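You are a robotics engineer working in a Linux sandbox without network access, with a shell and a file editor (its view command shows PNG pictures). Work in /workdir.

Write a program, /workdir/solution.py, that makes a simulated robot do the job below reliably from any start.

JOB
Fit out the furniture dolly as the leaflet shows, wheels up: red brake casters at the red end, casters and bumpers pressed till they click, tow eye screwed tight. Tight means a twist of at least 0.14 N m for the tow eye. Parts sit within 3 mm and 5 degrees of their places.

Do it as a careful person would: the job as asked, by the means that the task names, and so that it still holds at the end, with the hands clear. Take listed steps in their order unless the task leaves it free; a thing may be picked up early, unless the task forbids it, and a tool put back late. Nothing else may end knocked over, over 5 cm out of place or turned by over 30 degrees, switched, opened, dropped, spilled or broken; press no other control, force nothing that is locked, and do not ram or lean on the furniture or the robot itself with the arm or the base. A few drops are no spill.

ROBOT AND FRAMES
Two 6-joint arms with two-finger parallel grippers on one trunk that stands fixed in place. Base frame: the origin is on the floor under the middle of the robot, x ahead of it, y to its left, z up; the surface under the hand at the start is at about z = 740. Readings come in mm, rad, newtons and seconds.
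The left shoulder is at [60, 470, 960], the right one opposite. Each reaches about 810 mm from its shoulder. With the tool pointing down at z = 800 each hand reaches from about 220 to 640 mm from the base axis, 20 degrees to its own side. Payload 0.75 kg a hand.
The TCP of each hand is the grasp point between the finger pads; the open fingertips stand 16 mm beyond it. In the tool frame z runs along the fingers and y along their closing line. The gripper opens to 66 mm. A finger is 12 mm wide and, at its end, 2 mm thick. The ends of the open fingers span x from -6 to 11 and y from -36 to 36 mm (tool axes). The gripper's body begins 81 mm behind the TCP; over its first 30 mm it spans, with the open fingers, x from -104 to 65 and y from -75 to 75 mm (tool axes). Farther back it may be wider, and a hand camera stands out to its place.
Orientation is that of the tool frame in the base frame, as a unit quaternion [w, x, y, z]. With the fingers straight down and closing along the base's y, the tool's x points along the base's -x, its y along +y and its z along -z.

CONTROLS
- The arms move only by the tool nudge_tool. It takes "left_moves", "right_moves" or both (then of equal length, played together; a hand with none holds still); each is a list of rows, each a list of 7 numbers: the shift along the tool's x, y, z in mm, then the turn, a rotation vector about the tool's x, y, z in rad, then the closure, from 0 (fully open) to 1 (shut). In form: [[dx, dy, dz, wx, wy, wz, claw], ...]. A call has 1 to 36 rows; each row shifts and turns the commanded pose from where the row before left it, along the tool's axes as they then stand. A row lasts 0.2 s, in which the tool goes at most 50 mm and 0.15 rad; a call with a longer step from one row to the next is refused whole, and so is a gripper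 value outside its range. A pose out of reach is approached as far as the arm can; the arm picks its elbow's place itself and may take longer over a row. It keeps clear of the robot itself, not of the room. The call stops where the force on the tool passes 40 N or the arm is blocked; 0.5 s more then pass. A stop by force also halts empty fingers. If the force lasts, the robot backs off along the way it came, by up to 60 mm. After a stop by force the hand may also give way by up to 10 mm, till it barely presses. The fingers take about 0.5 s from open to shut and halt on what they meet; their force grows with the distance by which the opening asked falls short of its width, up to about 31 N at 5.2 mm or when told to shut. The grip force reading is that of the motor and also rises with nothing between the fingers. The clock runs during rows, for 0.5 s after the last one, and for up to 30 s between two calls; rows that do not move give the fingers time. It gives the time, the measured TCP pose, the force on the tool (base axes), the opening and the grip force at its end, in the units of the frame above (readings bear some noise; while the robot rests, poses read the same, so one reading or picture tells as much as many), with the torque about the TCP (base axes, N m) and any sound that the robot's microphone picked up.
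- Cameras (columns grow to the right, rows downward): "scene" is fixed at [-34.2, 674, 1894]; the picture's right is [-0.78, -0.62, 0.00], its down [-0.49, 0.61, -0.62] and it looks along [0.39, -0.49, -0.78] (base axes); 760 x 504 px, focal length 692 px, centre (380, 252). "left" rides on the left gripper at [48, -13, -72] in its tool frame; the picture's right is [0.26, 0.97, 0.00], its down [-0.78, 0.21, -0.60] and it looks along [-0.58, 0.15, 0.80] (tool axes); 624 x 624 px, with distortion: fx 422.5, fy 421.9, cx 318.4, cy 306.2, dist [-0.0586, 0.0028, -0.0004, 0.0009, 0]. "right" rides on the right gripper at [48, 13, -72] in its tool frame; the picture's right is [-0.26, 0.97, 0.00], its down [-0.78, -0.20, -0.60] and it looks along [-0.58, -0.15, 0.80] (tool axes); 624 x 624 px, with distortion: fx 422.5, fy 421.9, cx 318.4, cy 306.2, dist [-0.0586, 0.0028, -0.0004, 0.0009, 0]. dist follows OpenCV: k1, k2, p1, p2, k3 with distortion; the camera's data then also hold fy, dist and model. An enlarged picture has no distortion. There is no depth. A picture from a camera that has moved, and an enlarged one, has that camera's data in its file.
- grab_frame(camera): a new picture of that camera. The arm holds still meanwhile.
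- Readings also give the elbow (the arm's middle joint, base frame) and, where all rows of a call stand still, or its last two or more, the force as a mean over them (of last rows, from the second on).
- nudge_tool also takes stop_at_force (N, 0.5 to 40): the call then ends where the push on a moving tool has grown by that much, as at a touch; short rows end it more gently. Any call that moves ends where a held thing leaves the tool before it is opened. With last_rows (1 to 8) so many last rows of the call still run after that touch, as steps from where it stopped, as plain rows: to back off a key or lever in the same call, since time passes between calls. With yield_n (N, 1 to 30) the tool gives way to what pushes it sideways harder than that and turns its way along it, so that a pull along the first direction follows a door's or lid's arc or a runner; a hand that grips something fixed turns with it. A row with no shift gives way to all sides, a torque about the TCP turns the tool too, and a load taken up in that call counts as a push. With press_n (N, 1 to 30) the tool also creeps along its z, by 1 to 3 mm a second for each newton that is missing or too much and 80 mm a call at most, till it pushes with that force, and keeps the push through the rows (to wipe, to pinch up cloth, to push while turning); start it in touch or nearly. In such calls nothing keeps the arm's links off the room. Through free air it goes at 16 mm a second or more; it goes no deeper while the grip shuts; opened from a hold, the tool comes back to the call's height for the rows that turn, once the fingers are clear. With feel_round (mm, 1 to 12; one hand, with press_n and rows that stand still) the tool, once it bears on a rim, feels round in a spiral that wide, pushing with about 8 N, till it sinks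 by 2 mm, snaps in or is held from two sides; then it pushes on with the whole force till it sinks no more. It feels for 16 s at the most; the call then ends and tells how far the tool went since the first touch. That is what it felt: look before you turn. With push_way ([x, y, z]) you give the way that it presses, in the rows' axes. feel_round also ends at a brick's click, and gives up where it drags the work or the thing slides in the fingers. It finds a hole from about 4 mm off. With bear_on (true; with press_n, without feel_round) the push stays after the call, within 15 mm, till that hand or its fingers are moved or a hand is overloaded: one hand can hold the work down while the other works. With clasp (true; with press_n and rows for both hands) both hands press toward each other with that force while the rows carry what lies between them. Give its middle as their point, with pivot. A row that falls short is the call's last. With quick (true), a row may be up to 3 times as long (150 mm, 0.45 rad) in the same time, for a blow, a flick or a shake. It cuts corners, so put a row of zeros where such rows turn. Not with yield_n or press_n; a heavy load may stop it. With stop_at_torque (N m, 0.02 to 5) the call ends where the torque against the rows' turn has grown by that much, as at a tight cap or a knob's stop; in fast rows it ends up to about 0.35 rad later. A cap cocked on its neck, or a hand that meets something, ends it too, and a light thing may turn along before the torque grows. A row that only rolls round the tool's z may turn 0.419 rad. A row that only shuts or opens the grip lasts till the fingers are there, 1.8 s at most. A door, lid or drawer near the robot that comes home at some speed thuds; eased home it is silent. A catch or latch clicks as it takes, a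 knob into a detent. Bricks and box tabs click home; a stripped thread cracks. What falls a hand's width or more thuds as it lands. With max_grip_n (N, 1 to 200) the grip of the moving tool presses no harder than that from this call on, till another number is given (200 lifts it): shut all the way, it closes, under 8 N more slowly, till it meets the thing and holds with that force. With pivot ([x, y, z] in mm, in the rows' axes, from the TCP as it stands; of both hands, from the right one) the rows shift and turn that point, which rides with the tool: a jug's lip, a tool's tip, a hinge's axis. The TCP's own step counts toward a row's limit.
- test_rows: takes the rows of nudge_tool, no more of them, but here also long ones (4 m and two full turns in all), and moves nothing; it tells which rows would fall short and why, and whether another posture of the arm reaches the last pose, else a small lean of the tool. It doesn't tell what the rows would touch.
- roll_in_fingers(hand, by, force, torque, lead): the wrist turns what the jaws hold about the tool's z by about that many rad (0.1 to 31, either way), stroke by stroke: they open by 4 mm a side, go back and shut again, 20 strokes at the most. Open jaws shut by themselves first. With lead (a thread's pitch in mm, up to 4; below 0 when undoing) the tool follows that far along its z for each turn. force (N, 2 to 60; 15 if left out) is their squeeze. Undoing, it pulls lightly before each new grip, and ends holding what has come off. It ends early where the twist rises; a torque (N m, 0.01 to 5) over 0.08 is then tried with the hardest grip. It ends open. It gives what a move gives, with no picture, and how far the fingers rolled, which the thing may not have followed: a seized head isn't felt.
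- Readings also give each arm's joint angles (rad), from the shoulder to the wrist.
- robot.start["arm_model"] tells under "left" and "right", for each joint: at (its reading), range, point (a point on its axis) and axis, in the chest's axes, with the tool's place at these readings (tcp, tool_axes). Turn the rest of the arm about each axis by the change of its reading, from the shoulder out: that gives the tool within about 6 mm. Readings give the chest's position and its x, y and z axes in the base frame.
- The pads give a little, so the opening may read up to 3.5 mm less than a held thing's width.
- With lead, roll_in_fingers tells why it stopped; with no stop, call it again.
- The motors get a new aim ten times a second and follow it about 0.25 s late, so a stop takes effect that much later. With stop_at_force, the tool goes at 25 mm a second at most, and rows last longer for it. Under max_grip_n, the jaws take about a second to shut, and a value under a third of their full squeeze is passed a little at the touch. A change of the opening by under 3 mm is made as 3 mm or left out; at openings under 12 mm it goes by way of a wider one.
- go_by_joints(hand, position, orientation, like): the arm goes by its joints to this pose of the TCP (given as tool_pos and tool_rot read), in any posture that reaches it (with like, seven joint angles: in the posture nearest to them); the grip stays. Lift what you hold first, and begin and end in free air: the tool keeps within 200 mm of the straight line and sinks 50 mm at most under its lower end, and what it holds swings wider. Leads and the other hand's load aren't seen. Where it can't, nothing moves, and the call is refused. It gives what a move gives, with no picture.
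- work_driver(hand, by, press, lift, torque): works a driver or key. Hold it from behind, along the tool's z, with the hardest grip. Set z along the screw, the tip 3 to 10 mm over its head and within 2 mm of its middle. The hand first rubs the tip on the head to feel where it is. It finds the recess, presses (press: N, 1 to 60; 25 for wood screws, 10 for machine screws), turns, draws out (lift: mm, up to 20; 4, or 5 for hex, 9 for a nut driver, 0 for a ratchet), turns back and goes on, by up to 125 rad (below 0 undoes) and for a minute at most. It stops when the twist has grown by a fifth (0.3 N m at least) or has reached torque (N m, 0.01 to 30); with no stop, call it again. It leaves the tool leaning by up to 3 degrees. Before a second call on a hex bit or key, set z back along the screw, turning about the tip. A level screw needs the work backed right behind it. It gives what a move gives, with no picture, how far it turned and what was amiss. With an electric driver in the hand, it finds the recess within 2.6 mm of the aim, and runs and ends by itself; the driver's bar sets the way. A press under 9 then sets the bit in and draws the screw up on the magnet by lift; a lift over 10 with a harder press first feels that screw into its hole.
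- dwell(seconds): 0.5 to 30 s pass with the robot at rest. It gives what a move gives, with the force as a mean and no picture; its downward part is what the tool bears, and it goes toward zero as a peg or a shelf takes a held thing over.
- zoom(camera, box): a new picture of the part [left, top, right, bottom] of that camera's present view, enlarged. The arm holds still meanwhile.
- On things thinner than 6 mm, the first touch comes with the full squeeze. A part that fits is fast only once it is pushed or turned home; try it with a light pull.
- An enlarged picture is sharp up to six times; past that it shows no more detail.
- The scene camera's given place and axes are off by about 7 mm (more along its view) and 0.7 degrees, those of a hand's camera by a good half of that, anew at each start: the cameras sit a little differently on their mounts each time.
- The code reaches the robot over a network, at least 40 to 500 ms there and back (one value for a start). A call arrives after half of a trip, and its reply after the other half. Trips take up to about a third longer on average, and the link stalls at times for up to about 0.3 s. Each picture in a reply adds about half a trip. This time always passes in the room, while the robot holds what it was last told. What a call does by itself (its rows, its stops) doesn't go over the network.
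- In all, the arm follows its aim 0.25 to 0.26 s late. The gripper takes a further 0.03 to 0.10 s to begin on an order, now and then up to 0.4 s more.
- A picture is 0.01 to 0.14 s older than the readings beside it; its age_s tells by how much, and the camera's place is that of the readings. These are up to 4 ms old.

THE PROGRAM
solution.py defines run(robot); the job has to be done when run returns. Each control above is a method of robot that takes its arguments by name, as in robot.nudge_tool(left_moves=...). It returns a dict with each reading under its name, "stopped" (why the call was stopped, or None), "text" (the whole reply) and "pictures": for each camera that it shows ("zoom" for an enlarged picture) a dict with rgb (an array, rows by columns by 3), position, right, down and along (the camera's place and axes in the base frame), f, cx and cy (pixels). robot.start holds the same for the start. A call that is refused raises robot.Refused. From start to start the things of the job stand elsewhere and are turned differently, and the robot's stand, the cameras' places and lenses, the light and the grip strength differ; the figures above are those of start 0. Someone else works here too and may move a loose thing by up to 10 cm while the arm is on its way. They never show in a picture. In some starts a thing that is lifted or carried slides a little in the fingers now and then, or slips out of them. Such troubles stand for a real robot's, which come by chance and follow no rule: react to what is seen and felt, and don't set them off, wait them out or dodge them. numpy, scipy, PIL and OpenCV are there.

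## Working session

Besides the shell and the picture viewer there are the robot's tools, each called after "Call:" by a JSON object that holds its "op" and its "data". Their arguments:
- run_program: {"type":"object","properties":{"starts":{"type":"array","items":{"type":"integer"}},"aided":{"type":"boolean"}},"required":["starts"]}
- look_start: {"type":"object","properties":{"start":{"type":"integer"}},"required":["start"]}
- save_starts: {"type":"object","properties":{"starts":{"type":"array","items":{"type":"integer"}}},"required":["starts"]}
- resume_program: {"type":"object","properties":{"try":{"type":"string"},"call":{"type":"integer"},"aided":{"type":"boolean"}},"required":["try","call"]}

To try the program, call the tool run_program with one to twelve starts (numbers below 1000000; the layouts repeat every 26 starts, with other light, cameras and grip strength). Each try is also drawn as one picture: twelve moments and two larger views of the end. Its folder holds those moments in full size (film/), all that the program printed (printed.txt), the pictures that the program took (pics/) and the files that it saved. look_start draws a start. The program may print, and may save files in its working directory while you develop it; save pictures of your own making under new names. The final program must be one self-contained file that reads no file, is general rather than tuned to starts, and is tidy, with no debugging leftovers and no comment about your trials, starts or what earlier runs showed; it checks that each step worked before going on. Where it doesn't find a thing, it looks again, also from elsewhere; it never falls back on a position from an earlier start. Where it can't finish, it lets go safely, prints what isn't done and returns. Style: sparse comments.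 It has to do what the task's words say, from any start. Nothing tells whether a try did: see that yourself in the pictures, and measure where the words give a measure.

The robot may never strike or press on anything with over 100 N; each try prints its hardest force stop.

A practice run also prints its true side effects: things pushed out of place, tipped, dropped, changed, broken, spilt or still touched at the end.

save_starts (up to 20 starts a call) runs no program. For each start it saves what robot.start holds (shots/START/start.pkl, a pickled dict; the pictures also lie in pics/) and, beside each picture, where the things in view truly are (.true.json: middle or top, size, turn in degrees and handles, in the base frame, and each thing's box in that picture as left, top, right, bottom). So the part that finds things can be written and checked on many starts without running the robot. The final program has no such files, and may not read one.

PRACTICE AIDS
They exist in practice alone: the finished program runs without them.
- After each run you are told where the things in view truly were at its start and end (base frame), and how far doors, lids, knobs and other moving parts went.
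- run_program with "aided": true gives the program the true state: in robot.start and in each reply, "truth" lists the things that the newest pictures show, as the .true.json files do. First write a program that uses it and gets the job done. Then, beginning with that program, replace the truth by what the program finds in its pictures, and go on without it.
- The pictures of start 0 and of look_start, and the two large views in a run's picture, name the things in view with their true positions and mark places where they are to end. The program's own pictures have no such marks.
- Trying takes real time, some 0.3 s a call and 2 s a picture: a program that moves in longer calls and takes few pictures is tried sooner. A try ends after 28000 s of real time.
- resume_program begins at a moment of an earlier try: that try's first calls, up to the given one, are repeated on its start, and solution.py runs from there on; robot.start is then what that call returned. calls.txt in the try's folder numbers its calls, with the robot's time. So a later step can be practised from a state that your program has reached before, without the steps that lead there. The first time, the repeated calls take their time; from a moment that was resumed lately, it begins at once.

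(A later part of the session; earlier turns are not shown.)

```bash
cd /workdir; cat src/h_plan.py
```

```text
# ---------------------------------------------------------------- ways to hold a part and to bring it to its place

PINCH = vec(3, 0, 11)                      # where the fingertips hold a part, in the tool's axes
GAPE = 24.0                                # how much wider than a part the fingers open for it
RELAY, HANDOVER, TOO_HARD = 3.0, 4.0, 40.0
OTHER = {"left": "right", "right": "left"}
SIDE = {"left": 1, "right": -1}


def stacked(poses):
    return np.array([pose.R for pose in poses]), np.array([pose.p for pose in poses])


def composed(outer, inner):
    """Every pose of one stack applied to every pose of another."""
    (Ra, pa), (Rb, pb) = outer, inner
    return Ra[:, None] @ Rb, pa[:, None] + pb @ np.swapaxes(Ra, 1, 2)


def sprinkled(solids, spacing):
    ends = np.concatenate([solid.ends for solid in solids])
    points = np.concatenate([np.linspace(a, b, 2 + int(norm(b - a) / spacing)) for a, b in ends])
    return points[np.unique(np.round(points / (0.4 * spacing)), axis=0, return_index=True)[1]]


@functools.lru_cache(None)
def part_points(kind):
    return sprinkled(SHAPES[kind], 20)


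@functools.lru_cache(None)
def hand_points(opening):
    return sprinkled(finger_shapes(opening), 16), sprinkled(carriage_shapes(opening) + PALM, 32)


class Grip:
    """The tool's pose in the axes of the part that it holds."""

    def __init__(self, tool, width, cost=0.0, mounts=0, swivels=False, gape=None):
        """`mounts` is the greatest lean of the hand, in degrees, at which this grip may fit the part."""
        self.tool, self.width, self.cost, self.mounts, self.swivels = tool, width, cost, mounts, swivels
        self.gape = gape or min(round(width + GAPE), OPENING)
        lean = math.atan2(-tool.R[2, 0], -tool.R[2, 2]) / DEG
        # The camera sees a part's tip best when it is on the lower side of a leaning hand.
        self.mount_cost = max(15 - lean, 0) / 35 + (max(abs(lean) - 30, 0) / 14) ** 2 if -tool.R[2, 2] > math.cos(mounts * DEG) else np.inf

    def slid(self, tool):
        return Grip(tool, self.width, self.cost, self.mounts, self.swivels, self.gape)

    def narrowed(self):
        return Grip(self.tool, self.width, self.cost + 1.5, self.mounts, self.swivels, round(self.width + 11))


def pinches(centre, closing, approach, angles, width, cost=0.0, pinch=PINCH, **uses):
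    grips = []
    for angle, y in itertools.product(angles, (closing, -closing)):
        z = turn(closing * angle * DEG) @ approach
        R = np.stack([np.cross(y, z), y, z], 1)
        grips.append(Grip(Pose(centre - R @ pinch, R), width, cost, **uses))
    return grips


def both_ways(*angles):
    return sorted({sign * angle for angle in angles for sign in (1, -1)})


ROUND = [turn(EZ * angle * DEG) @ EX for angle in range(0, 180, 20)]
CASTER_GRIPS = (pinches(vec(2, 0, 24), EY, -EZ, both_ways(0, 15, 28, 38, 46, 54), 25.3, mounts=62)
                + pinches(AXLE, EY, -EZ, (0, 20, 35, 50, 65), 25.3, 0.5)
                + pinches(vec(0, 0, -11), EX, EZ, both_ways(45, 60, 75), 9.0, 0.5)
                + pinches(vec(0, 0, -15), EX, EZ, both_ways(90), 9.0, 0.8)
                + [grip for angle in (-30, 0, 30) for grip in pinches(AXLE, turn(EY * angle * DEG) @ EX, turn(EY * angle * DEG) @ EZ,
                                                                      both_ways(55, 90, 110, 130), 49.0, 1.0, swivels=True)])
GRIPS = {"plain caster": CASTER_GRIPS, "brake caster": CASTER_GRIPS,
         "bushing": [grip for way in ROUND for grip in pinches(vec(0, 0, 6), way, -EZ, both_ways(0, 18, 30, 42, 52), 26.5, mounts=62)
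                     + pinches(vec(0, 0, 5), way, -EZ, both_ways(90, 135), 26.5, 1.0)],
         "bumper": (pinches(vec(0, 0, 15), EX, -EZ, both_ways(0, 15, 28, 38, 46, 54), 33.0, mounts=62)
                    + pinches(vec(0, 0, 13), EX, -EZ, both_ways(135), 33.0, 1.0)
                    + pinches(vec(0, 0, 13), EZ, EX, both_ways(0, 45, 135) + [180], 25.0, 1.0)),
         "eye": (pinches(vec(0, 0, 8), EY, -EZ, [0], 6.3, pinch=vec(0, 0, 13.5), mounts=10)
                 + pinches(vec(0, 0, RING), EX, -EZ, both_ways(0, 25, 42, 54, 66, 80, 100), 33.2, 1.0))}


class Relief:
    """The heights of all that a hand must keep clear of."""

    def __init__(self, heights):
        self.heights = heights
        # For the fingers, then for the hand's body: heights widened by a margin, and the cost of dipping into them.
        self.levels = [[(heights - 3, np.inf), (widened(heights, 3) - 3, 2.0), (widened(heights, 9) - 3, 0.5)],
                       [(widened(heights, 6) + 3, np.inf), (widened(heights, 9) + 9, 2.0), (widened(heights, 18) + 16, 0.5)]]

    def crowding(self, R, p, groups):
        cost = np.zeros(len(p))
        for points, levels in zip(groups, self.levels):
            at = (R.reshape(-1, 3) @ points.T).reshape(len(p), 3, -1).swapaxes(1, 2) + p[:, None]
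            cells = cells_of(at)
            cost += np.max([np.where((at[..., 2] < heights[cells]).any(1), price, 0) for heights, price in levels], 0)
        return cost

    def cost(self, arm, poses, grips, lift=35):
        """How awkward each grip is at each pose of a part, and a little above it."""
        R, p = composed(stacked(poses), stacked([grip.tool for grip in grips]))
        cost = np.maximum(arm.strain(R, p), arm.strain(R, p + lift * EZ) - 0.5) + [grip.cost for grip in grips]
        cost[np.outer([abs(pose.R[2, 1]) < 0.95 for pose in poses], [grip.swivels for grip in grips])] = np.inf
        gapes = np.array([grip.gape for grip in grips])
        for gape in set(gapes):
            tried = np.isfinite(cost) & (gapes == gape)
            if tried.any():
                cost[tried] += self.crowding(R[tried], p[tried], hand_points(gape))
        return cost


def clashes(grips, others):
    """The cost of two hands holding one part at once, for each pair of grips, as they come and go."""
    def reaching(held, coming):
        clouds = [grip.tool @ np.concatenate([np.concatenate(hand_points(opening)) - back * EZ for opening, back in
                                              ((round(grip.width), 0), (grip.gape, 0), (grip.gape, 25))]) for grip in coming]
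        starts, cloud = np.cumsum([0] + [len(points) for points in clouds[:-1]]), np.concatenate(clouds)
        room = []
        for grip in held:
            points = grip.tool.inv() @ cloud
            gaps = [solid.distance(points) * (1 if k < 2 else 0.45) for k, solid in enumerate(hand_shapes(grip.width))]
            room.append(np.minimum.reduceat(np.min(gaps, 0), starts))
        return np.array(room)

    room = np.minimum(reaching(grips, others), reaching(others, grips).T)
    return np.where(room > 5, np.maximum(11 - room, 0) / 3, np.inf)


@functools.lru_cache(None)
def caster_clashes(grips):
    """A caster held by its wheel swings, so it is neither given nor taken that way."""
    firm = [[k for k, grip in enumerate(some) if not grip.swivels] for some in (grips, CASTER_GRIPS)]
    cost = np.full((len(grips), len(CASTER_GRIPS)), np.inf)
    if firm[0]:
        cost[np.ix_(*firm)] = clashes([grips[k] for k in firm[0]], [CASTER_GRIPS[k] for k in firm[1]])
    return cost


MEETING_TURNS = Rotation.random(900, random_state=1).as_matrix()


class Route:
    """The cheapest way of a part to any of some poses: at once, set down to be taken anew, or from hand to hand."""

    def __init__(self, world, thing, goals, mounting=True, holding=None):
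        self.world, self.thing, self.goals, self.arms = world, thing, goals, world.body.arms
        self.relief = Relief(world.heights(thing))
        self.grips = GRIPS[thing.kind] + [holding] * bool(holding)
        extra = np.array([grip.mount_cost if mounting else 0 for grip in self.grips])
        self.direct = {hand: self.relief.cost(arm, goals, self.grips) + extra for hand, arm in self.arms.items()}
        self.to_go = {hand: self.direct[hand].min(0) for hand in HANDS}
        self.rests, self.meetings = [], []

    def widen(self, cost):
        """Take in the ways by a resting place or the other hand, unless the direct one is cheap enough."""
        if cost < RELAY or self.rests or self.meetings:
            return self
        self.rests = self.world.rests(self.thing, self.goals[0].p)
        if self.rests:
            self.resting = {hand: self.relief.cost(arm, self.rests, self.grips) for hand, arm in self.arms.items()}
        if self.thing.kind in CASTERS:
            self.meetings = [Pose((self.world.front + 95, 0, TABLE + 150), R) for R in MEETING_TURNS]
            pointing = composed(stacked(self.meetings), stacked([grip.tool for grip in self.grips]))[0][..., 1, 2]
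            self.meeting = {hand: self.relief.cost(arm, self.meetings, self.grips) + 8 * np.maximum(SIDE[hand] * pointing + 0.2, 0)
                            for hand, arm in self.arms.items()}
            self.clash = caster_clashes(tuple(CASTER_GRIPS))
            if len(self.grips) > len(CASTER_GRIPS):
                self.clash = np.pad(np.vstack([self.clash, caster_clashes((self.grips[-1],))]), ((0, 0), (0, 1)), constant_values=np.inf)
        for _ in range(3):
            self.to_go = {hand: np.min([cost.min(0) for cost in self.ways(hand).values()], 0) for hand in HANDS}
        return self

    def ways(self, hand):
        """For each kind of next step, the whole cost by the part's next pose and the grip held now."""
        ways, usual = {"goal": self.direct[hand]}, slice(len(GRIPS[self.thing.kind]))
        if self.rests:
            onward = np.min([(self.resting[taker] + self.to_go[taker])[:, usual].min(1) for taker in HANDS], 0)
            ways["rest"] = self.resting[hand] + onward[:, None] + RELAY
        if self.meetings:
            onward = self.meeting[OTHER[hand]] + self.to_go[OTHER[hand]]
            ways["hand over"] = self.meeting[hand] + HANDOVER + np.stack(
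                [(onward[:, np.isfinite(row)] + row[np.isfinite(row)]).min(1, initial=np.inf) for row in self.clash], 1)
        return ways

    def first(self):
        """The cost from where the part lies, with the hand and grip to take it by."""
        return self.widen(self.taking()[0]).taking()

    def taking(self):
        grips = self.grips + [grip.narrowed() for grip in self.grips]
        costs = np.array([self.relief.cost(self.arms[hand], [self.thing.pose], grips)[0] + np.tile(self.to_go[hand], 2) for hand in HANDS])
        for hand, tool in self.thing.failed:
            costs[HANDS.index(hand)] += [2.5 * (norm(rotvec(tool.T @ self.thing.pose.R @ grip.tool.R)) < 0.3) for grip in grips]
        hand, grip = np.unravel_index(costs.argmin(), costs.shape)
        return costs.min(), HANDS[hand], grips[grip]

    def next(self, hand):
        """The cost from the grip held now, the step to take, the part's pose at it and the other hand's grip."""
        self.widen(self.direct[hand][:, -1].min())
        step, costs = min(((step, costs[:, -1]) for step, costs in self.ways(hand).items()), key=lambda way: way[1].min())
        k, taken = costs.argmin(), None
        if step == "hand over":
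            taken = self.grips[(self.meeting[OTHER[hand]][k] + self.to_go[OTHER[hand]] + self.clash[-1]).argmin()]
        return costs[k], step, {"goal": self.goals, "rest": self.rests, "hand over": self.meetings}[step][k], taken


# ---------------------------------------------------------------- the places on the frame, and moving the frame into reach

class Seat:
    def __init__(self, kind, point, name):
        self.kind, self.point, self.name, self.thing = kind, point, name, None
        self.poses = spun(Pose(point), 180 if kind == "bumper" else 20)

    def goals(self, frame):
        return [frame @ pose for pose in self.poses]


class Hole:
    """A pose for a part in the frame or a block, which goes along with what is learnt of them."""

    def __init__(self, world, pose):
        self.body, self.block = world.body, world.block_under(pose.p)
        self.local = self.carrier.inv() @ pose

    @property
    def carrier(self):
        return flat(*self.block.pose.p[:2], self.block.pose.yaw, self.block.pose.p[2]) if self.block else self.body.frame

    @property
    def pose(self):
        return self.carrier @ self.local


def leaflet_steps():
    """The seats to fill, step by step."""
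    ends = {-1: "plain", 1: "red"}
    return [[Seat("bumper", vec(PIN_X * end, 0, BAR_TOP), f"the bumper at the {ends[end]} end") for end in ends],
            [Seat("eye", INSERT, "the tow eye")],
            [Seat("bushing", socket, f"a bushing at the {ends[np.sign(socket[0])]} end") for socket in SOCKETS],
            *[[Seat(kind, socket + FLANGE * EZ, f"a {kind} at the {ends[end]} end") for socket in SOCKETS if socket[0] * end > 0]
              for end, kind in ((-1, "plain caster"), (1, "brake caster"))]]


def reach_cost(arm, seat, frames):
    """How hard it is for an arm to fill a seat at each pose of the frame, with nothing in the way."""
    grips = [grip for grip in GRIPS[seat.kind] if np.isfinite(grip.mount_cost)]
    if seat.kind == "bumper":
        R, p = composed(frames, stacked([Pose(seat.point) @ grip.tool for grip in grips]))
        return (arm.strain(R, p + 20 * EZ) + [grip.mount_cost for grip in grips]).min(1)
    radii = np.arange(200.0, 900.0, 10)
    grips = [grip for grip in grips if abs(grip.tool.R[0, 1]) > 0.99] if seat.kind == "bushing" else grips
    poses = [flat(*(arm.shoulder[:2] + (r, 0)), yaw, TABLE + seat.point[2] + 20) for r in radii for yaw in np.arange(4) * math.pi / 2]
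    cost = arm.strain(*composed(stacked(poses), stacked([grip.tool for grip in grips]))) + [grip.mount_cost for grip in grips]
    places = frames[1] + frames[0] @ seat.point
    table = np.minimum(cost.reshape(len(radii), -1).min(1), TOO_HARD)
    return np.interp(np.linalg.norm((places - arm.shoulder)[:, :2], axis=1), radii, table)


RAIL_GRIPS = [grip for x in range(-105, 106, 35) for y in (-82.5, 82.5)
              for grip in pinches(vec(x, y, RAIL_TOP - 8), EY, -EZ, both_ways(0, 16, 32, 44), 54.0, 0.5 * (abs(x) > 80))]
FOOTPRINT = vec(170, 110)


def frame_stack(places):
    return turns(EZ, places[..., 2]), np.concatenate([places[..., :2], np.full(places.shape[:-1] + (1,), TABLE)], -1)


def room_beside(places, points):
    """How far points lie outside the frame at each of its places (x, y, yaw)."""
    R, p = frame_stack(places)
    local = (points - p[..., None, :2]) @ R[..., :2, :2]
    return (np.abs(local) - FOOTPRINT).max(-1).min(-1)


def borne(world, frames, point):
    """Whether the table is right under this point of the frame."""
    return (frames[1] + frames[0] @ point)[..., 0] > world.front + 12


class Shift:
    """A slide of the frame along a path, the parts that lie in its way and the hands' grips on its rails."""

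    def __init__(self, path, in_the_way):
        self.path, self.in_the_way, self.grips = [flat(*place) for place in path], in_the_way, {}

    def swept(self):
        return widened(heights_of([([box(*zip(-FOOTPRINT, FOOTPRINT), (0, 1), "wood")], pose) for pose in self.path]), 12) > TABLE

    def find_grips(self, world):
        scene = [(SHAPES[thing.kind], thing.pose) for thing in world.things if not thing.body and thing not in self.in_the_way]
        around = Relief(np.maximum(heights_of(scene), world.backdrop()))
        carried = Relief(heights_of(world.scene()[:1] + [(SHAPES[thing.kind], thing.pose) for thing in world.things if thing.body]))
        carried.levels[0] = [(heights - 20 * (heights < TABLE + RAIL_TOP), price) for heights, price in carried.levels[0]]
        costs = {hand: np.maximum(around.cost(arm, self.path[::3], RAIL_GRIPS).max(0), carried.cost(arm, self.path[:1], RAIL_GRIPS)[0])
                 for hand, arm in world.body.arms.items()}
        options = {hand: [k for k in np.argsort(costs[hand])[:30] if costs[hand][k] < 6] for hand in HANDS}
        if not all(options.values()):
            return np.inf
        left, right = ([RAIL_GRIPS[k] for k in options[hand]] for hand in HANDS)
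        apart = np.array([[(self.path[0].R @ (a.tool @ PINCH - b.tool @ PINCH)) for b in right] for a in left])
        total = costs["left"][options["left"], None] + costs["right"][options["right"]] + clashes(left, right) * 3
        total += np.where(apart[..., 1] > 100, np.maximum(200 - np.linalg.norm(apart, axis=2), 0) / 40, np.inf)
        a, b = np.unravel_index(total.argmin(), total.shape)
        self.grips = {"left": left[a], "right": right[b]}
        return total.min()


def shifts_for(world, seat, later):
    """Slides of the frame that bring a seat into reach, and the later ones too if may be; the best first."""
    here, arms = world.body.state[Body.SLOTS["frame"]], world.body.arms
    moves = np.array(list(itertools.product(np.arange(-225, 81, 15), np.arange(-180, 181, 15), np.arange(-42, 43, 7) * DEG)))
    places = here + moves
    frames = frame_stack(places)
    margin = 35 * np.abs(np.sin(places[:, 2]))
    steady = np.all([borne(world, (frames[0], frames[1] - margin[:, None] * EX), vec(x, 0, 0)) for x in (-100, 100)], 0)
    keep = steady & borne(world, frames, seat.point) & (places[:, 0] < max(here[0] + 1, 480))
    moves, places = moves[keep], places[keep]
    frames = frame_stack(places)

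    def need(seat):
        parts = [thing.pose.p for thing in world.loose(seat.kind)]
        price, reach = (TOO_HARD, 640) if seat.kind == "eye" else (RELAY, 740)
        detour = {hand: price * all(norm(point - arm.shoulder) > reach for point in parts) for hand, arm in arms.items()}
        cost = np.min([reach_cost(arm, seat, frames) + detour[hand] for hand, arm in arms.items()], 0)
        return np.where(borne(world, frames, seat.point), cost, np.inf)

    cost = 1.5 * need(seat) + sum(np.minimum(need(other), 9) * (0.7 if other.kind in ("bumper", "eye") else 0.35) for other in later)
    cost += np.linalg.norm(moves * (1, 1, 200), axis=1) / 120 + 4 * (np.abs(wrap(places[:, 2] - world.first_yaw)) > 28.5 * DEG)
    keep = np.argsort(cost)[:2500]
    keep = keep[cost[keep] < 2 * TOO_HARD]
    # The frame goes straight, or first toward the robot and then sideways and round.
    share = np.linspace(0, 1, 7)[:, None]
    legs = np.array([np.tile(share, 3), np.clip(np.hstack([2 * share, 2 * share - 1, 2 * share - 1]), 0, 1)])
    paths = (here + moves[keep, None, None] * legs).reshape(-1, len(share), 3)
    cost = (cost[keep, None] + (0, 0.3)).ravel()
    blocking = {}
    for thing in world.things:
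        if not thing.body and norm(thing.pose.p[:2] - here[:2]) < 520:
            points = (thing.pose @ part_points(thing.kind))[:, :2]
            points = points if thing.kind in FIXTURES else points[ConvexHull(points).vertices]
            room = room_beside(paths, points)
            blocking[thing] = room.min(1) < min(10, room[0, 0] - 1)
            cost += np.where(blocking[thing], RELAY if thing.kind in ("bushing", "bumper") else np.inf, 0)
    offered = []
    for k in np.argsort(cost):
        if np.isfinite(cost[k]) and all(norm((paths[k, -1] - place) * (1, 1, 200)) > 32 for place in offered):
            offered.append(paths[k, -1])
            yield Shift(paths[k], [thing for thing in blocking if blocking[thing][k]])
```

```bash
cd /workdir; cat src/j_hands.py
```

```text
# ---------------------------------------------------------------- taking, placing, pressing and screwing

# How far a part enters its seat, and how far its leading end lies below its origin.
ENTRY = {"bumper": PIN_HEIGHT, "bushing": SHANK, "eye": EYE_SHANK, "plain caster": STEM, "brake caster": STEM}
TIP = {**ENTRY, "bumper": 0.0}
HOVER, RISE = 5.0, 6.0                     # how far over its hole a part is lined up, and the run-up above that
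DITHER = [(r * math.cos(a * DEG), r * math.sin(a * DEG)) for r, angles in ((0, (0, 0)), (1.6, (0, 180, 90, 270)), (0, (0,)),
                                                                           (3, (30, 210, 90, 270, 150, 330))) for a in angles]
PRESSES = (11, 17, 22, 27, 32)             # N, one after the other until the part clicks
TIGHT = 0.42                               # N m as read, the joint's friction included
PITCH = 1.25


class Slid(Exception):
    """The part has moved in the fingers so far that its way has to be planned anew."""


class Lost(Trouble):
    """The frame or a block is not where it was."""


class Fitter(Looker):
    def take(self, thing, goals, mounting):
        """Pick a part up by the hand and grip that suit where it is going."""
        body, world = self.body, self.world
        cost, hand, grip = Route(world, thing, goals(), mounting).first()
        arm = self.arms[hand] if np.isfinite(cost) else self.nearer_arm(thing.middle)
        picture = self.overlook(arm, thing.middle, like=(thing.pose @ grip.tool).R)
        self.review(picture)
        self.confirm(picture, thing)
        cost, hand, grip = Route(world, thing, goals(), mounting).first()
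        if not np.isfinite(cost):
            raise Trouble(f"the {thing.kind} cannot be reached")
        arm = self.arms[hand]
        self.make_room_for(arm)
        target = thing.pose @ grip.tool
        wide = Relief(world.heights(thing)).cost(arm, [thing.pose.moved(EZ * 14)], [Grip(grip.tool, OPENING)])[0, 0] < 0.4
        arm.claw = 0.0 if wide else 1 - grip.gape / OPENING
        body.follow({arm: self.way_to(arm, target.moved(EZ * 41)) + [target.moved(EZ * 16)]})
        fit = self.see(body.photo(hand), thing, 9)
        thing.failed.append((hand, target.R))
        if not good(thing.kind, fit):
            body.follow({arm: [arm.tool.moved(EZ * 40)]})
            raise Trouble(f"the {thing.kind} is not between the fingers")
        world.settle(thing, fit.pose)
        target = thing.pose @ grip.tool
        arm.claw = 1 - grip.gape / OPENING
        body.follow({arm: [target.moved(EZ * 10), target]})
        body.trim(arm, target, PINCH, sideways=1.3)
        body.grip(0, arm)
        if abs(arm.opening - grip.width) > 3.5:
            body.grip(grip.gape, arm)
            body.follow({arm: [arm.tool.moved(EZ * 50)]})
            raise Trouble(f"the {thing.kind} was not gripped well")
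        self.loads[hand] = thing, grip.slid(grip.tool @ Pose((target.inv() @ arm.tool).p * (1, 0, 1)))
        upright = tilt_of(thing.pose.R) < 20 * DEG
        body.follow({arm: [arm.tool.moved(EZ * (ENTRY[thing.kind] + 14 if upright else 35))]})
        self.check_load(arm, body.photo(hand))
        thing.failed.pop()

    def let_go(self, arm, pose):
        thing, grip = self.loads.pop(arm.name)
        self.body.grip(grip.gape, arm)
        self.world.settle(thing, pose)
        self.body.follow({arm: [arm.tool.moved(EZ * 30 - arm.tool.R[:, 2] * 18)]})

    def hold_at(self, arm, pose):
        """The tool's pose that has the held part at this pose. An upright eye is held plumb, to be turned."""
        thing, grip = self.loads[arm.name]
        tool = pose @ grip.tool
        if thing.kind == "eye" and np.isfinite(grip.mount_cost) and tilt_of(pose.R) < DEG:
            return tool.turned(swing(tool.R[:, 2], -EZ), pose @ (-EZ * EYE_SHANK))
        return tool

    def held_pose(self, arm):
        return arm.tool @ self.loads[arm.name][1].tool.inv()

    def height_over(self, arm, goal):
        return self.held_pose(arm).p[2] - goal.p[2]

    def lower(self, arm, goal, height, force=0.0, rise=0.0):
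        """Lead the held part to a height over its goal, first up by `rise`, and push; gives the height that it got to."""
        start = self.height_over(arm, goal) + rise
        steps = np.linspace(start, height, 2 + int(abs(start - height) / 5))
        path = [arm.solve(self.hold_at(arm, goal.moved(EZ * step))) for step in ([start, *steps] if rise else steps[1:])]
        return self.push_along(arm, goal, path, force)

    def push_along(self, arm, goal, path, force):
        stopped = self.body.play({arm: arm.rows(path, -EZ * force, self.held_pose(arm).p) + arm.still(2)})
        if stopped and "left the tool" in stopped:
            raise Trouble(stopped)
        return self.height_over(arm, goal)

    def stir(self, arm, goal):
        """Push lightly while the waist and the wrist lead the part's tip round a small circle."""
        tip = self.held_pose(arm) @ (-EZ * TIP[self.carried(arm.name).kind])
        steer = np.linalg.pinv(arm.jacobian(arm.q, tip)[:2] * (1, 0, 0, 1, 1, 0))
        circle = [2.2 * vec(math.cos(angle), math.sin(angle)) for angle in np.arange(12) * math.pi / 6]
        return self.push_along(arm, goal, [arm.q + steer @ shift for shift in [*circle, vec(0, 0)]], 2)

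    def wriggle(self, arm, goal):
        """Turn the held part a little about its axis, where it is; gives the goal turned likewise."""
        thing, grip = self.loads[arm.name]
        held, angles = self.held_pose(arm), vec(-28, 28) * DEG
        cost = Relief(self.world.heights(thing)).cost(arm, [goal.turned(turn(EZ * angle)) for angle in angles], [grip], 0)
        turns = [turn(EZ * angle) for angle in np.linspace(0, angles[cost.argmin()], 9)[1:]]
        self.push_along(arm, goal, [arm.solve(self.hold_at(arm, held.turned(R))) for R in turns], 1.5)
        return goal.turned(turns[-1])

    def feel_down(self, arm, goal, height):
        """Lower the held part a little at a time, until it is at a height or rests on something; gives its height."""
        at, stalls = self.height_over(arm, goal), 0
        while at > height + 1 and stalls < 2:
            step = min(arm.stride, at - height + 1)
            before, at = at, self.lower(arm, goal, at - step, 1.5 * stalls)
            stalls = 0 if before - at > 0.4 * step else stalls + 1
        return at

    def peck(self, arm, goal, rim, depth):
        """Come down on a hole's rim as rehearsed and feel on for some depth; gives the height."""
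        self.lower(arm, goal, rim - 1 - arm.stride, rise=RISE)
        return self.feel_down(arm, goal, rim - depth)

    def sight(self, arm, hole, doubt=0.3):
        """Look at the held part and its hole; tells whether the frame or block with the hole is seen."""
        picture = self.body.photo(arm.name)
        if hole.block:
            fit = self.see(picture, hole.block, 8)
            seen = fit.score > 0.35
            self.world.settle(hole.block, fit.pose if seen else hole.block.pose)
        else:
            seen = self.check_frame(picture, doubt)
        if self.check_load(arm, picture):
            raise Slid
        return seen

    def approach(self, arm, hole, height):
        """Stop on the way to a hole where the held part hides the least of what tells its place, and look."""
        thing, grip = self.loads[arm.name]
        picture, relief = self.body.develop(arm.name, self.body.first_pictures[arm.name]), Relief(self.world.heights(thing))
        shape, base = SHAPES[hole.block.kind if hole.block else "frame"], hole.carrier

        def blur(pose):
            tool = self.hold_at(arm, pose)
            points = pose @ part_points(thing.kind)
            if (points[:, 2] < relief.levels[1][2][0][cells_of(points)]).any():
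                return np.inf
            picture.pose = tool @ arm.mount()
            edges = Edges(picture, shape, base, [(SHAPES[thing.kind], pose)])
            pixels, slopes = pixel_slopes(picture, edges, base)
            information = slopes.T @ (slopes * (edges.weight * picture.shows(pixels))[:, None])
            cov = np.linalg.inv(information + np.linalg.inv(about(spread(4, 0.5), base.p - picture.pose.p)))
            return math.sqrt(np.trace(about(cov, hole.pose.p - base.p)[:2, :2])) + 0.1 * relief.cost(arm, [pose], [grip], 0)[0, 0]

        places = [hole.pose.moved((x, y, height + 28)) for x, y in itertools.product((0, -35, 35), repeat=2)]
        self.travel(arm, self.hold_at(arm, min(places, key=blur)))
        if not self.sight(arm, hole, 1.5):
            raise Lost("the place for a part is not where it was")
        self.body.follow({arm: [self.hold_at(arm, hole.pose.moved(EZ * rise)) for rise in (height + 22, height + 2)]})

    def line_up(self, arm, hole, height, offset):
        """Bring the held part over its hole by sight, and rehearse the way down; gives the goal aimed at."""
        for _ in range(3):
            self.sight(arm, hole)
            goal = hole.pose.moved((*offset, 0))
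            want = self.hold_at(arm, goal.moved(EZ * height))
            if not np.isfinite(arm.strain(want.R, want.p)):
                raise Slid
            miss = gap(want, arm.tool)
            for _ in range(2):
                self.lower(arm, goal, height, rise=RISE)
                arm.rested_freely()
            if norm(miss[:2]) < 4 and norm(miss[3:]) < 4 * DEG:
                break
        return goal

    def enter(self, arm, goal):
        """Start the held part into its hole; gives the goal as it is felt then."""
        kind, hole = self.carried(arm.name).kind, Hole(self.world, goal)
        rim = ENTRY[kind]
        self.approach(arm, hole, rim + HOVER)
        for offset in DITHER:
            goal = self.line_up(arm, hole, rim + HOVER, offset)
            height = self.peck(arm, goal, rim, 12)
            if height > rim - (3 if kind == "bushing" else 9):
                self.stir(arm, goal)
                height = self.feel_down(arm, goal, rim - 12)
            # A bushing that binds in its socket is eased in by a twist; pushing would wedge it.
            if kind == "bushing" and rim - 9 < height < rim - 1:
                goal = self.wriggle(arm, goal)
                height = self.feel_down(arm, goal, rim - 12)
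            if height < rim - 9:
                return goal.moved((self.held_pose(arm).p - goal.p) * (1, 1, 0))
            self.body.follow({arm: [self.hold_at(arm, goal.moved(EZ * (rim + HOVER + 4)))]})
        raise Trouble(f"the {kind} does not go into its hole")

    def stand_in(self, arm, goal):
        """Leave the held part standing in a hole; tells whether it was felt to go all the way down."""
        goal = self.enter(arm, goal)
        if self.feel_down(arm, goal, 2) > 6 and self.carried(arm.name).kind == "bushing":
            goal = self.wriggle(arm, goal)
        height = self.feel_down(arm, goal, 2)
        self.let_go(arm, goal)
        return height < 6

    def set_down(self, arm, pose):
        """Leave the held part at a resting place."""
        thing = self.carried(arm.name)
        if self.world.in_hole(thing, pose):
            self.stand_in(arm, pose)
            return
        self.travel(arm, self.hold_at(arm, pose.moved(EZ * 14)))
        if self.check_load(arm, self.body.photo(arm.name)):
            raise Slid
        self.body.trim(arm, self.hold_at(arm, pose.moved(EZ * 10)), sideways=3, upright=4)
        self.feel_down(arm, pose, -3)
        self.let_go(arm, pose)

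    def sits(self, arm, thing, seat):
        """How far above its seat a part is seen to sit; None if it is not there, or not straight."""
        picture = self.body.photo(arm.name)
        self.check_frame(picture)
        pose = Pose(self.body.frame @ seat.point, turn(EZ * thing.pose.yaw))
        fits = [self.see(picture, thing, 3, pose.moved(EZ * rise), spread((0.7, 0.7, 4), 1.5, 6)) for rise in (0, 8, 16)]
        fit = max(fits, key=lambda fit: fit.score)
        if fit.score > GOOD_SCORE.get(thing.kind, 0.6) - 0.1 and tilt_of(fit.pose.R) < 6 * DEG and norm((fit.pose.p - pose.p)[:2]) < 3.5:
            return fit.pose.p[2] - pose.p[2]

    def drop_in(self, arm, goal, seat):
        thing = self.carried(arm.name)
        felt, height = self.stand_in(arm, goal), self.sits(arm, thing, seat)
        return felt if height is None else height < 3

    def press_home(self, arm, goal, seat):
        thing, clicks = self.carried(arm.name), self.body.clicks
        goal = self.enter(arm, goal)
        height = self.lower(arm, goal, 1, 4)
        for force in PRESSES:
            if self.body.clicks > clicks or height < -7:
                break
            height = self.lower(arm, goal, max(height - 2, 0) if height > 3 else height - 0.5, force)
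        self.let_go(arm, goal)
        height = self.sits(arm, thing, seat)
        return self.body.clicks > clicks and (height is None or height < 4)

    def screw_in(self, arm, goal, seat):
        """Start the eye's thread, then turn it half a turn at a time until it is tight."""
        body, thing = self.body, self.carried(arm.name)
        goal = min(spun(goal, 5), key=lambda pose: abs(arm.solve(self.hold_at(arm, pose))[5] * arm.signs[5] + 2.7))
        hole, above = Hole(self.world, goal), EYE_SHANK + HOVER
        self.approach(arm, hole, above)
        # A touch on the rail beside the insert tells the height that the eye must sink below.
        goal = self.line_up(arm, hole, above, body.frame.R[:2, 0] * 12)
        rim = self.peck(arm, goal, EYE_SHANK, 9)
        for offset in DITHER:
            body.follow({arm: [self.hold_at(arm, pose.moved(EZ * (rim + HOVER + 4))) for pose in (goal, hole.pose)]})
            goal = self.line_up(arm, hole, rim + HOVER, offset)
            self.peck(arm, goal, rim, 5)
            for _ in range(2):
                height = self.push_along(arm, goal, arm.rolled(2.75), 2)
            goal = flat(*goal.p[:2], self.held_pose(arm).yaw, goal.p[2])
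            if height < rim - 2.8:
                break
        else:
            raise Trouble("the eye does not go into the insert")
        del self.loads[arm.name]
        body.grip(52, arm)
        self.world.settle(thing, goal.moved(EZ * 7))
        body.follow({arm: [arm.tool.moved(EZ * 14)]})
        return self.tighten(arm, thing, seat)

    def screw_on(self, thing, seat):
        """Go on with an eye that already stands in the insert."""
        arm = self.nearer_arm(thing.pose.p)
        self.make_room_for(arm)
        self.travel(arm, Pose(thing.pose.p + EZ * 55, downward(heading(thing.pose.p - arm.shoulder))), 58)
        return self.tighten(arm, thing, seat)

    def see_eye_in(self, arm, thing, seat):
        """Find how the eye stands in the insert; gives its height, or None if it does not stand there."""
        picture = self.body.photo(arm.name)
        if not self.check_frame(picture):
            raise Lost("the frame is not where it was")
        axis = self.body.frame @ seat.point
        guesses = [pose for rise in (0, 3.5, 7) for pose in spun(Pose(axis + EZ * rise), 8, 180)]
        fit = find_eye(picture, guesses, 1.5, self.world.scene(thing), spread((0.7, 0.7, 2.5), 1.5, 5))
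        if good("eye", fit) and norm((fit.pose.p - axis)[:2]) < 3.5:
            self.world.settle(thing, flat(*axis[:2], fit.pose.yaw, fit.pose.p[2]))
            return fit.pose.p[2] - axis[2]

    def tighten(self, arm, thing, seat):
        body, height, sure = self.body, 7.0, False
        for _ in range(24):
            height = height if sure else self.see_eye_in(arm, thing, seat)
            if height is None:
                break
            # The fingers close across the ring, the wrist as far back as it goes.
            axis = body.frame @ seat.point
            holds = [Pose(axis + EZ * (height + 34.5), downward(thing.pose.yaw + k * math.pi)) for k in range(2)]
            hold = min(holds, key=lambda pose: abs(arm.solve(pose)[5] * arm.signs[5] + 1.55))
            body.follow({arm: [hold]})
            body.trim(arm, hold, sideways=1.5, upright=2.5, tries=3)
            body.grip(0, arm)
            start, sure = arm.roll, 2.5 < arm.opening < 10
            tight = sure and self.wind(arm, min(start + math.pi, 3.0))
            body.grip(52, arm)
            height = max(height - (arm.roll - start) * PITCH / (2 * math.pi), 0)
            self.world.settle(thing, flat(*axis[:2], arm.tool.yaw if sure else thing.pose.yaw, axis[2] + height))
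            if tight:
                body.follow({arm: [arm.tool.moved(EZ * 20)]})
                height, sure = self.see_eye_in(arm, thing, seat), False
                if height is None or height < 2.5:
                    body.follow({arm: [arm.tool.moved(EZ * 30)]})
                    return True
        self.last_seen = thing.middle
        self.world.things.remove(thing)
        raise Trouble("the eye does not come tight")

    def wind(self, arm, end):
        """Roll the wrist on to an angle; tells whether the eye came tight before that."""
        while arm.roll < end - 0.25:
            if not self.body.play({arm: arm.rows(arm.rolled(end - arm.roll)) + arm.still(1)}, stop_at_torque=0.1):
                break
            for _ in range(30):
                self.body.play({arm: arm.twist(0.022) + arm.still(1)})
                if arm.torque[2] > TIGHT:
                    self.body.play({arm: arm.twist(-0.035) + arm.still(1)})
                    return True
                if arm.roll > 3.02:
                    break
        return False

    def hand_over(self, giver, pose, taken):
        body, taker = self.body, self.arms[OTHER[giver.name]]
        thing, given = self.loads[giver.name]
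        self.make_room_for(giver)
        self.travel(giver, self.hold_at(giver, pose))
        if self.check_load(giver, body.photo(giver.name)):
            raise Slid
        target = self.held_pose(giver) @ taken.tool
        way = target.R[:, 2]
        self.travel(taker, target.moved(-way * 95 + EY * SIDE[taker.name] * 40), OPENING)
        seen = self.held_pose(giver)
        for back, play in ((55, 14), (18, 7)):
            body.follow({taker: [(seen @ taken.tool).moved(-way * back)]})
            picture = body.photo(taker.name)
            fit = locate(picture, SHAPES[thing.kind], [seen], spread(play / 2, 3), play * 3.5, backdrop=None)
            if fit.score < 0.35:
                body.follow({taker: [target.moved(-way * 95)]})
                raise Trouble(f"the {thing.kind} is not seen in the other hand")
            seen, taker.claw = fit.pose, 1 - taken.gape / OPENING
        target = seen @ taken.tool
        body.follow({taker: [target]})
        body.trim(taker, target, PINCH, sideways=1.3)
        body.grip(0, taker)
        leaving = giver if abs(taker.opening - taken.width) < 3.5 else taker
        if leaving is giver:
            self.loads = {taker.name: (thing, taken)}
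        body.grip((given if leaving is giver else taken).gape, leaving)
        back = leaving.tool.moved(-leaving.tool.R[:, 2] * 70)
        body.follow({leaving: [back, back.moved(EY * SIDE[leaving.name] * 50 + EZ * 20)]})
        self.send(WAIT, [leaving.name])
        if leaving is taker:
            raise Trouble(f"the {thing.kind} was not gripped well")
        self.check_load(taker, body.photo(taker.name))

    def slide_frame(self, shift):
        """Take the frame by its rails with both hands and draw it along the table."""
        body, arms = self.body, list(self.arms.values())
        self.make_room_for(arms[0])
        for arm in arms:
            tool = shift.grips[arm.name].tool
            self.travel(arm, (body.frame @ tool).moved(EZ * 40), OPENING)
            if not self.check_frame(body.photo(arm.name), 1.5) or norm(body.frame.p - shift.path[0].p) > 9:
                raise Lost("the frame is not where it was")
            frame = body.frame
            body.follow({arm: [(frame @ tool).moved(EZ * 20)]})
            body.trim(arm, (frame @ tool).moved(EZ * 18), PINCH, sideways=1.2, upright=3)
            body.follow({arm: [frame @ tool]})
            body.trim(arm, frame @ tool, PINCH, sideways=2.5, upright=2.5)
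        body.grip(0, *arms)
        if all(abs(arm.opening - 54) < 4 for arm in arms):
            holds = {arm: shift.path[0].inv() @ arm.tool for arm in arms}
            path = [a.toward(b, share) for a, b in zip(shift.path, shift.path[1:]) for share in (0.25, 0.5, 0.75, 1)]
            body.play({arm: arm.rows([arm.solve(frame @ holds[arm]) for frame in path]) + arm.still(2) for arm in arms})
            ends = {arm: path[-1] @ holds[arm] for arm in arms}
            body.play({arm: arm.rows([arm.solve(ends[arm].moved((ends[arm].p - arm.tool.p) * (1, 1, 0)))]) + arm.still(2) for arm in arms})
            body.play({arm: arm.rows([arm.solve(ends[arm])]) + arm.still(1) for arm in arms})
            body.reset_frame(path[-1].moved(np.mean([arm.tool.p - ends[arm].p for arm in arms], 0)), 7, 3)
        body.grip(OPENING, *arms)
        body.follow({arm: [arm.tool.moved(EZ * 55)] for arm in arms})
        for arm in arms:
            self.see_frame(body.photo(arm.name))
        self.send(WAIT)
```

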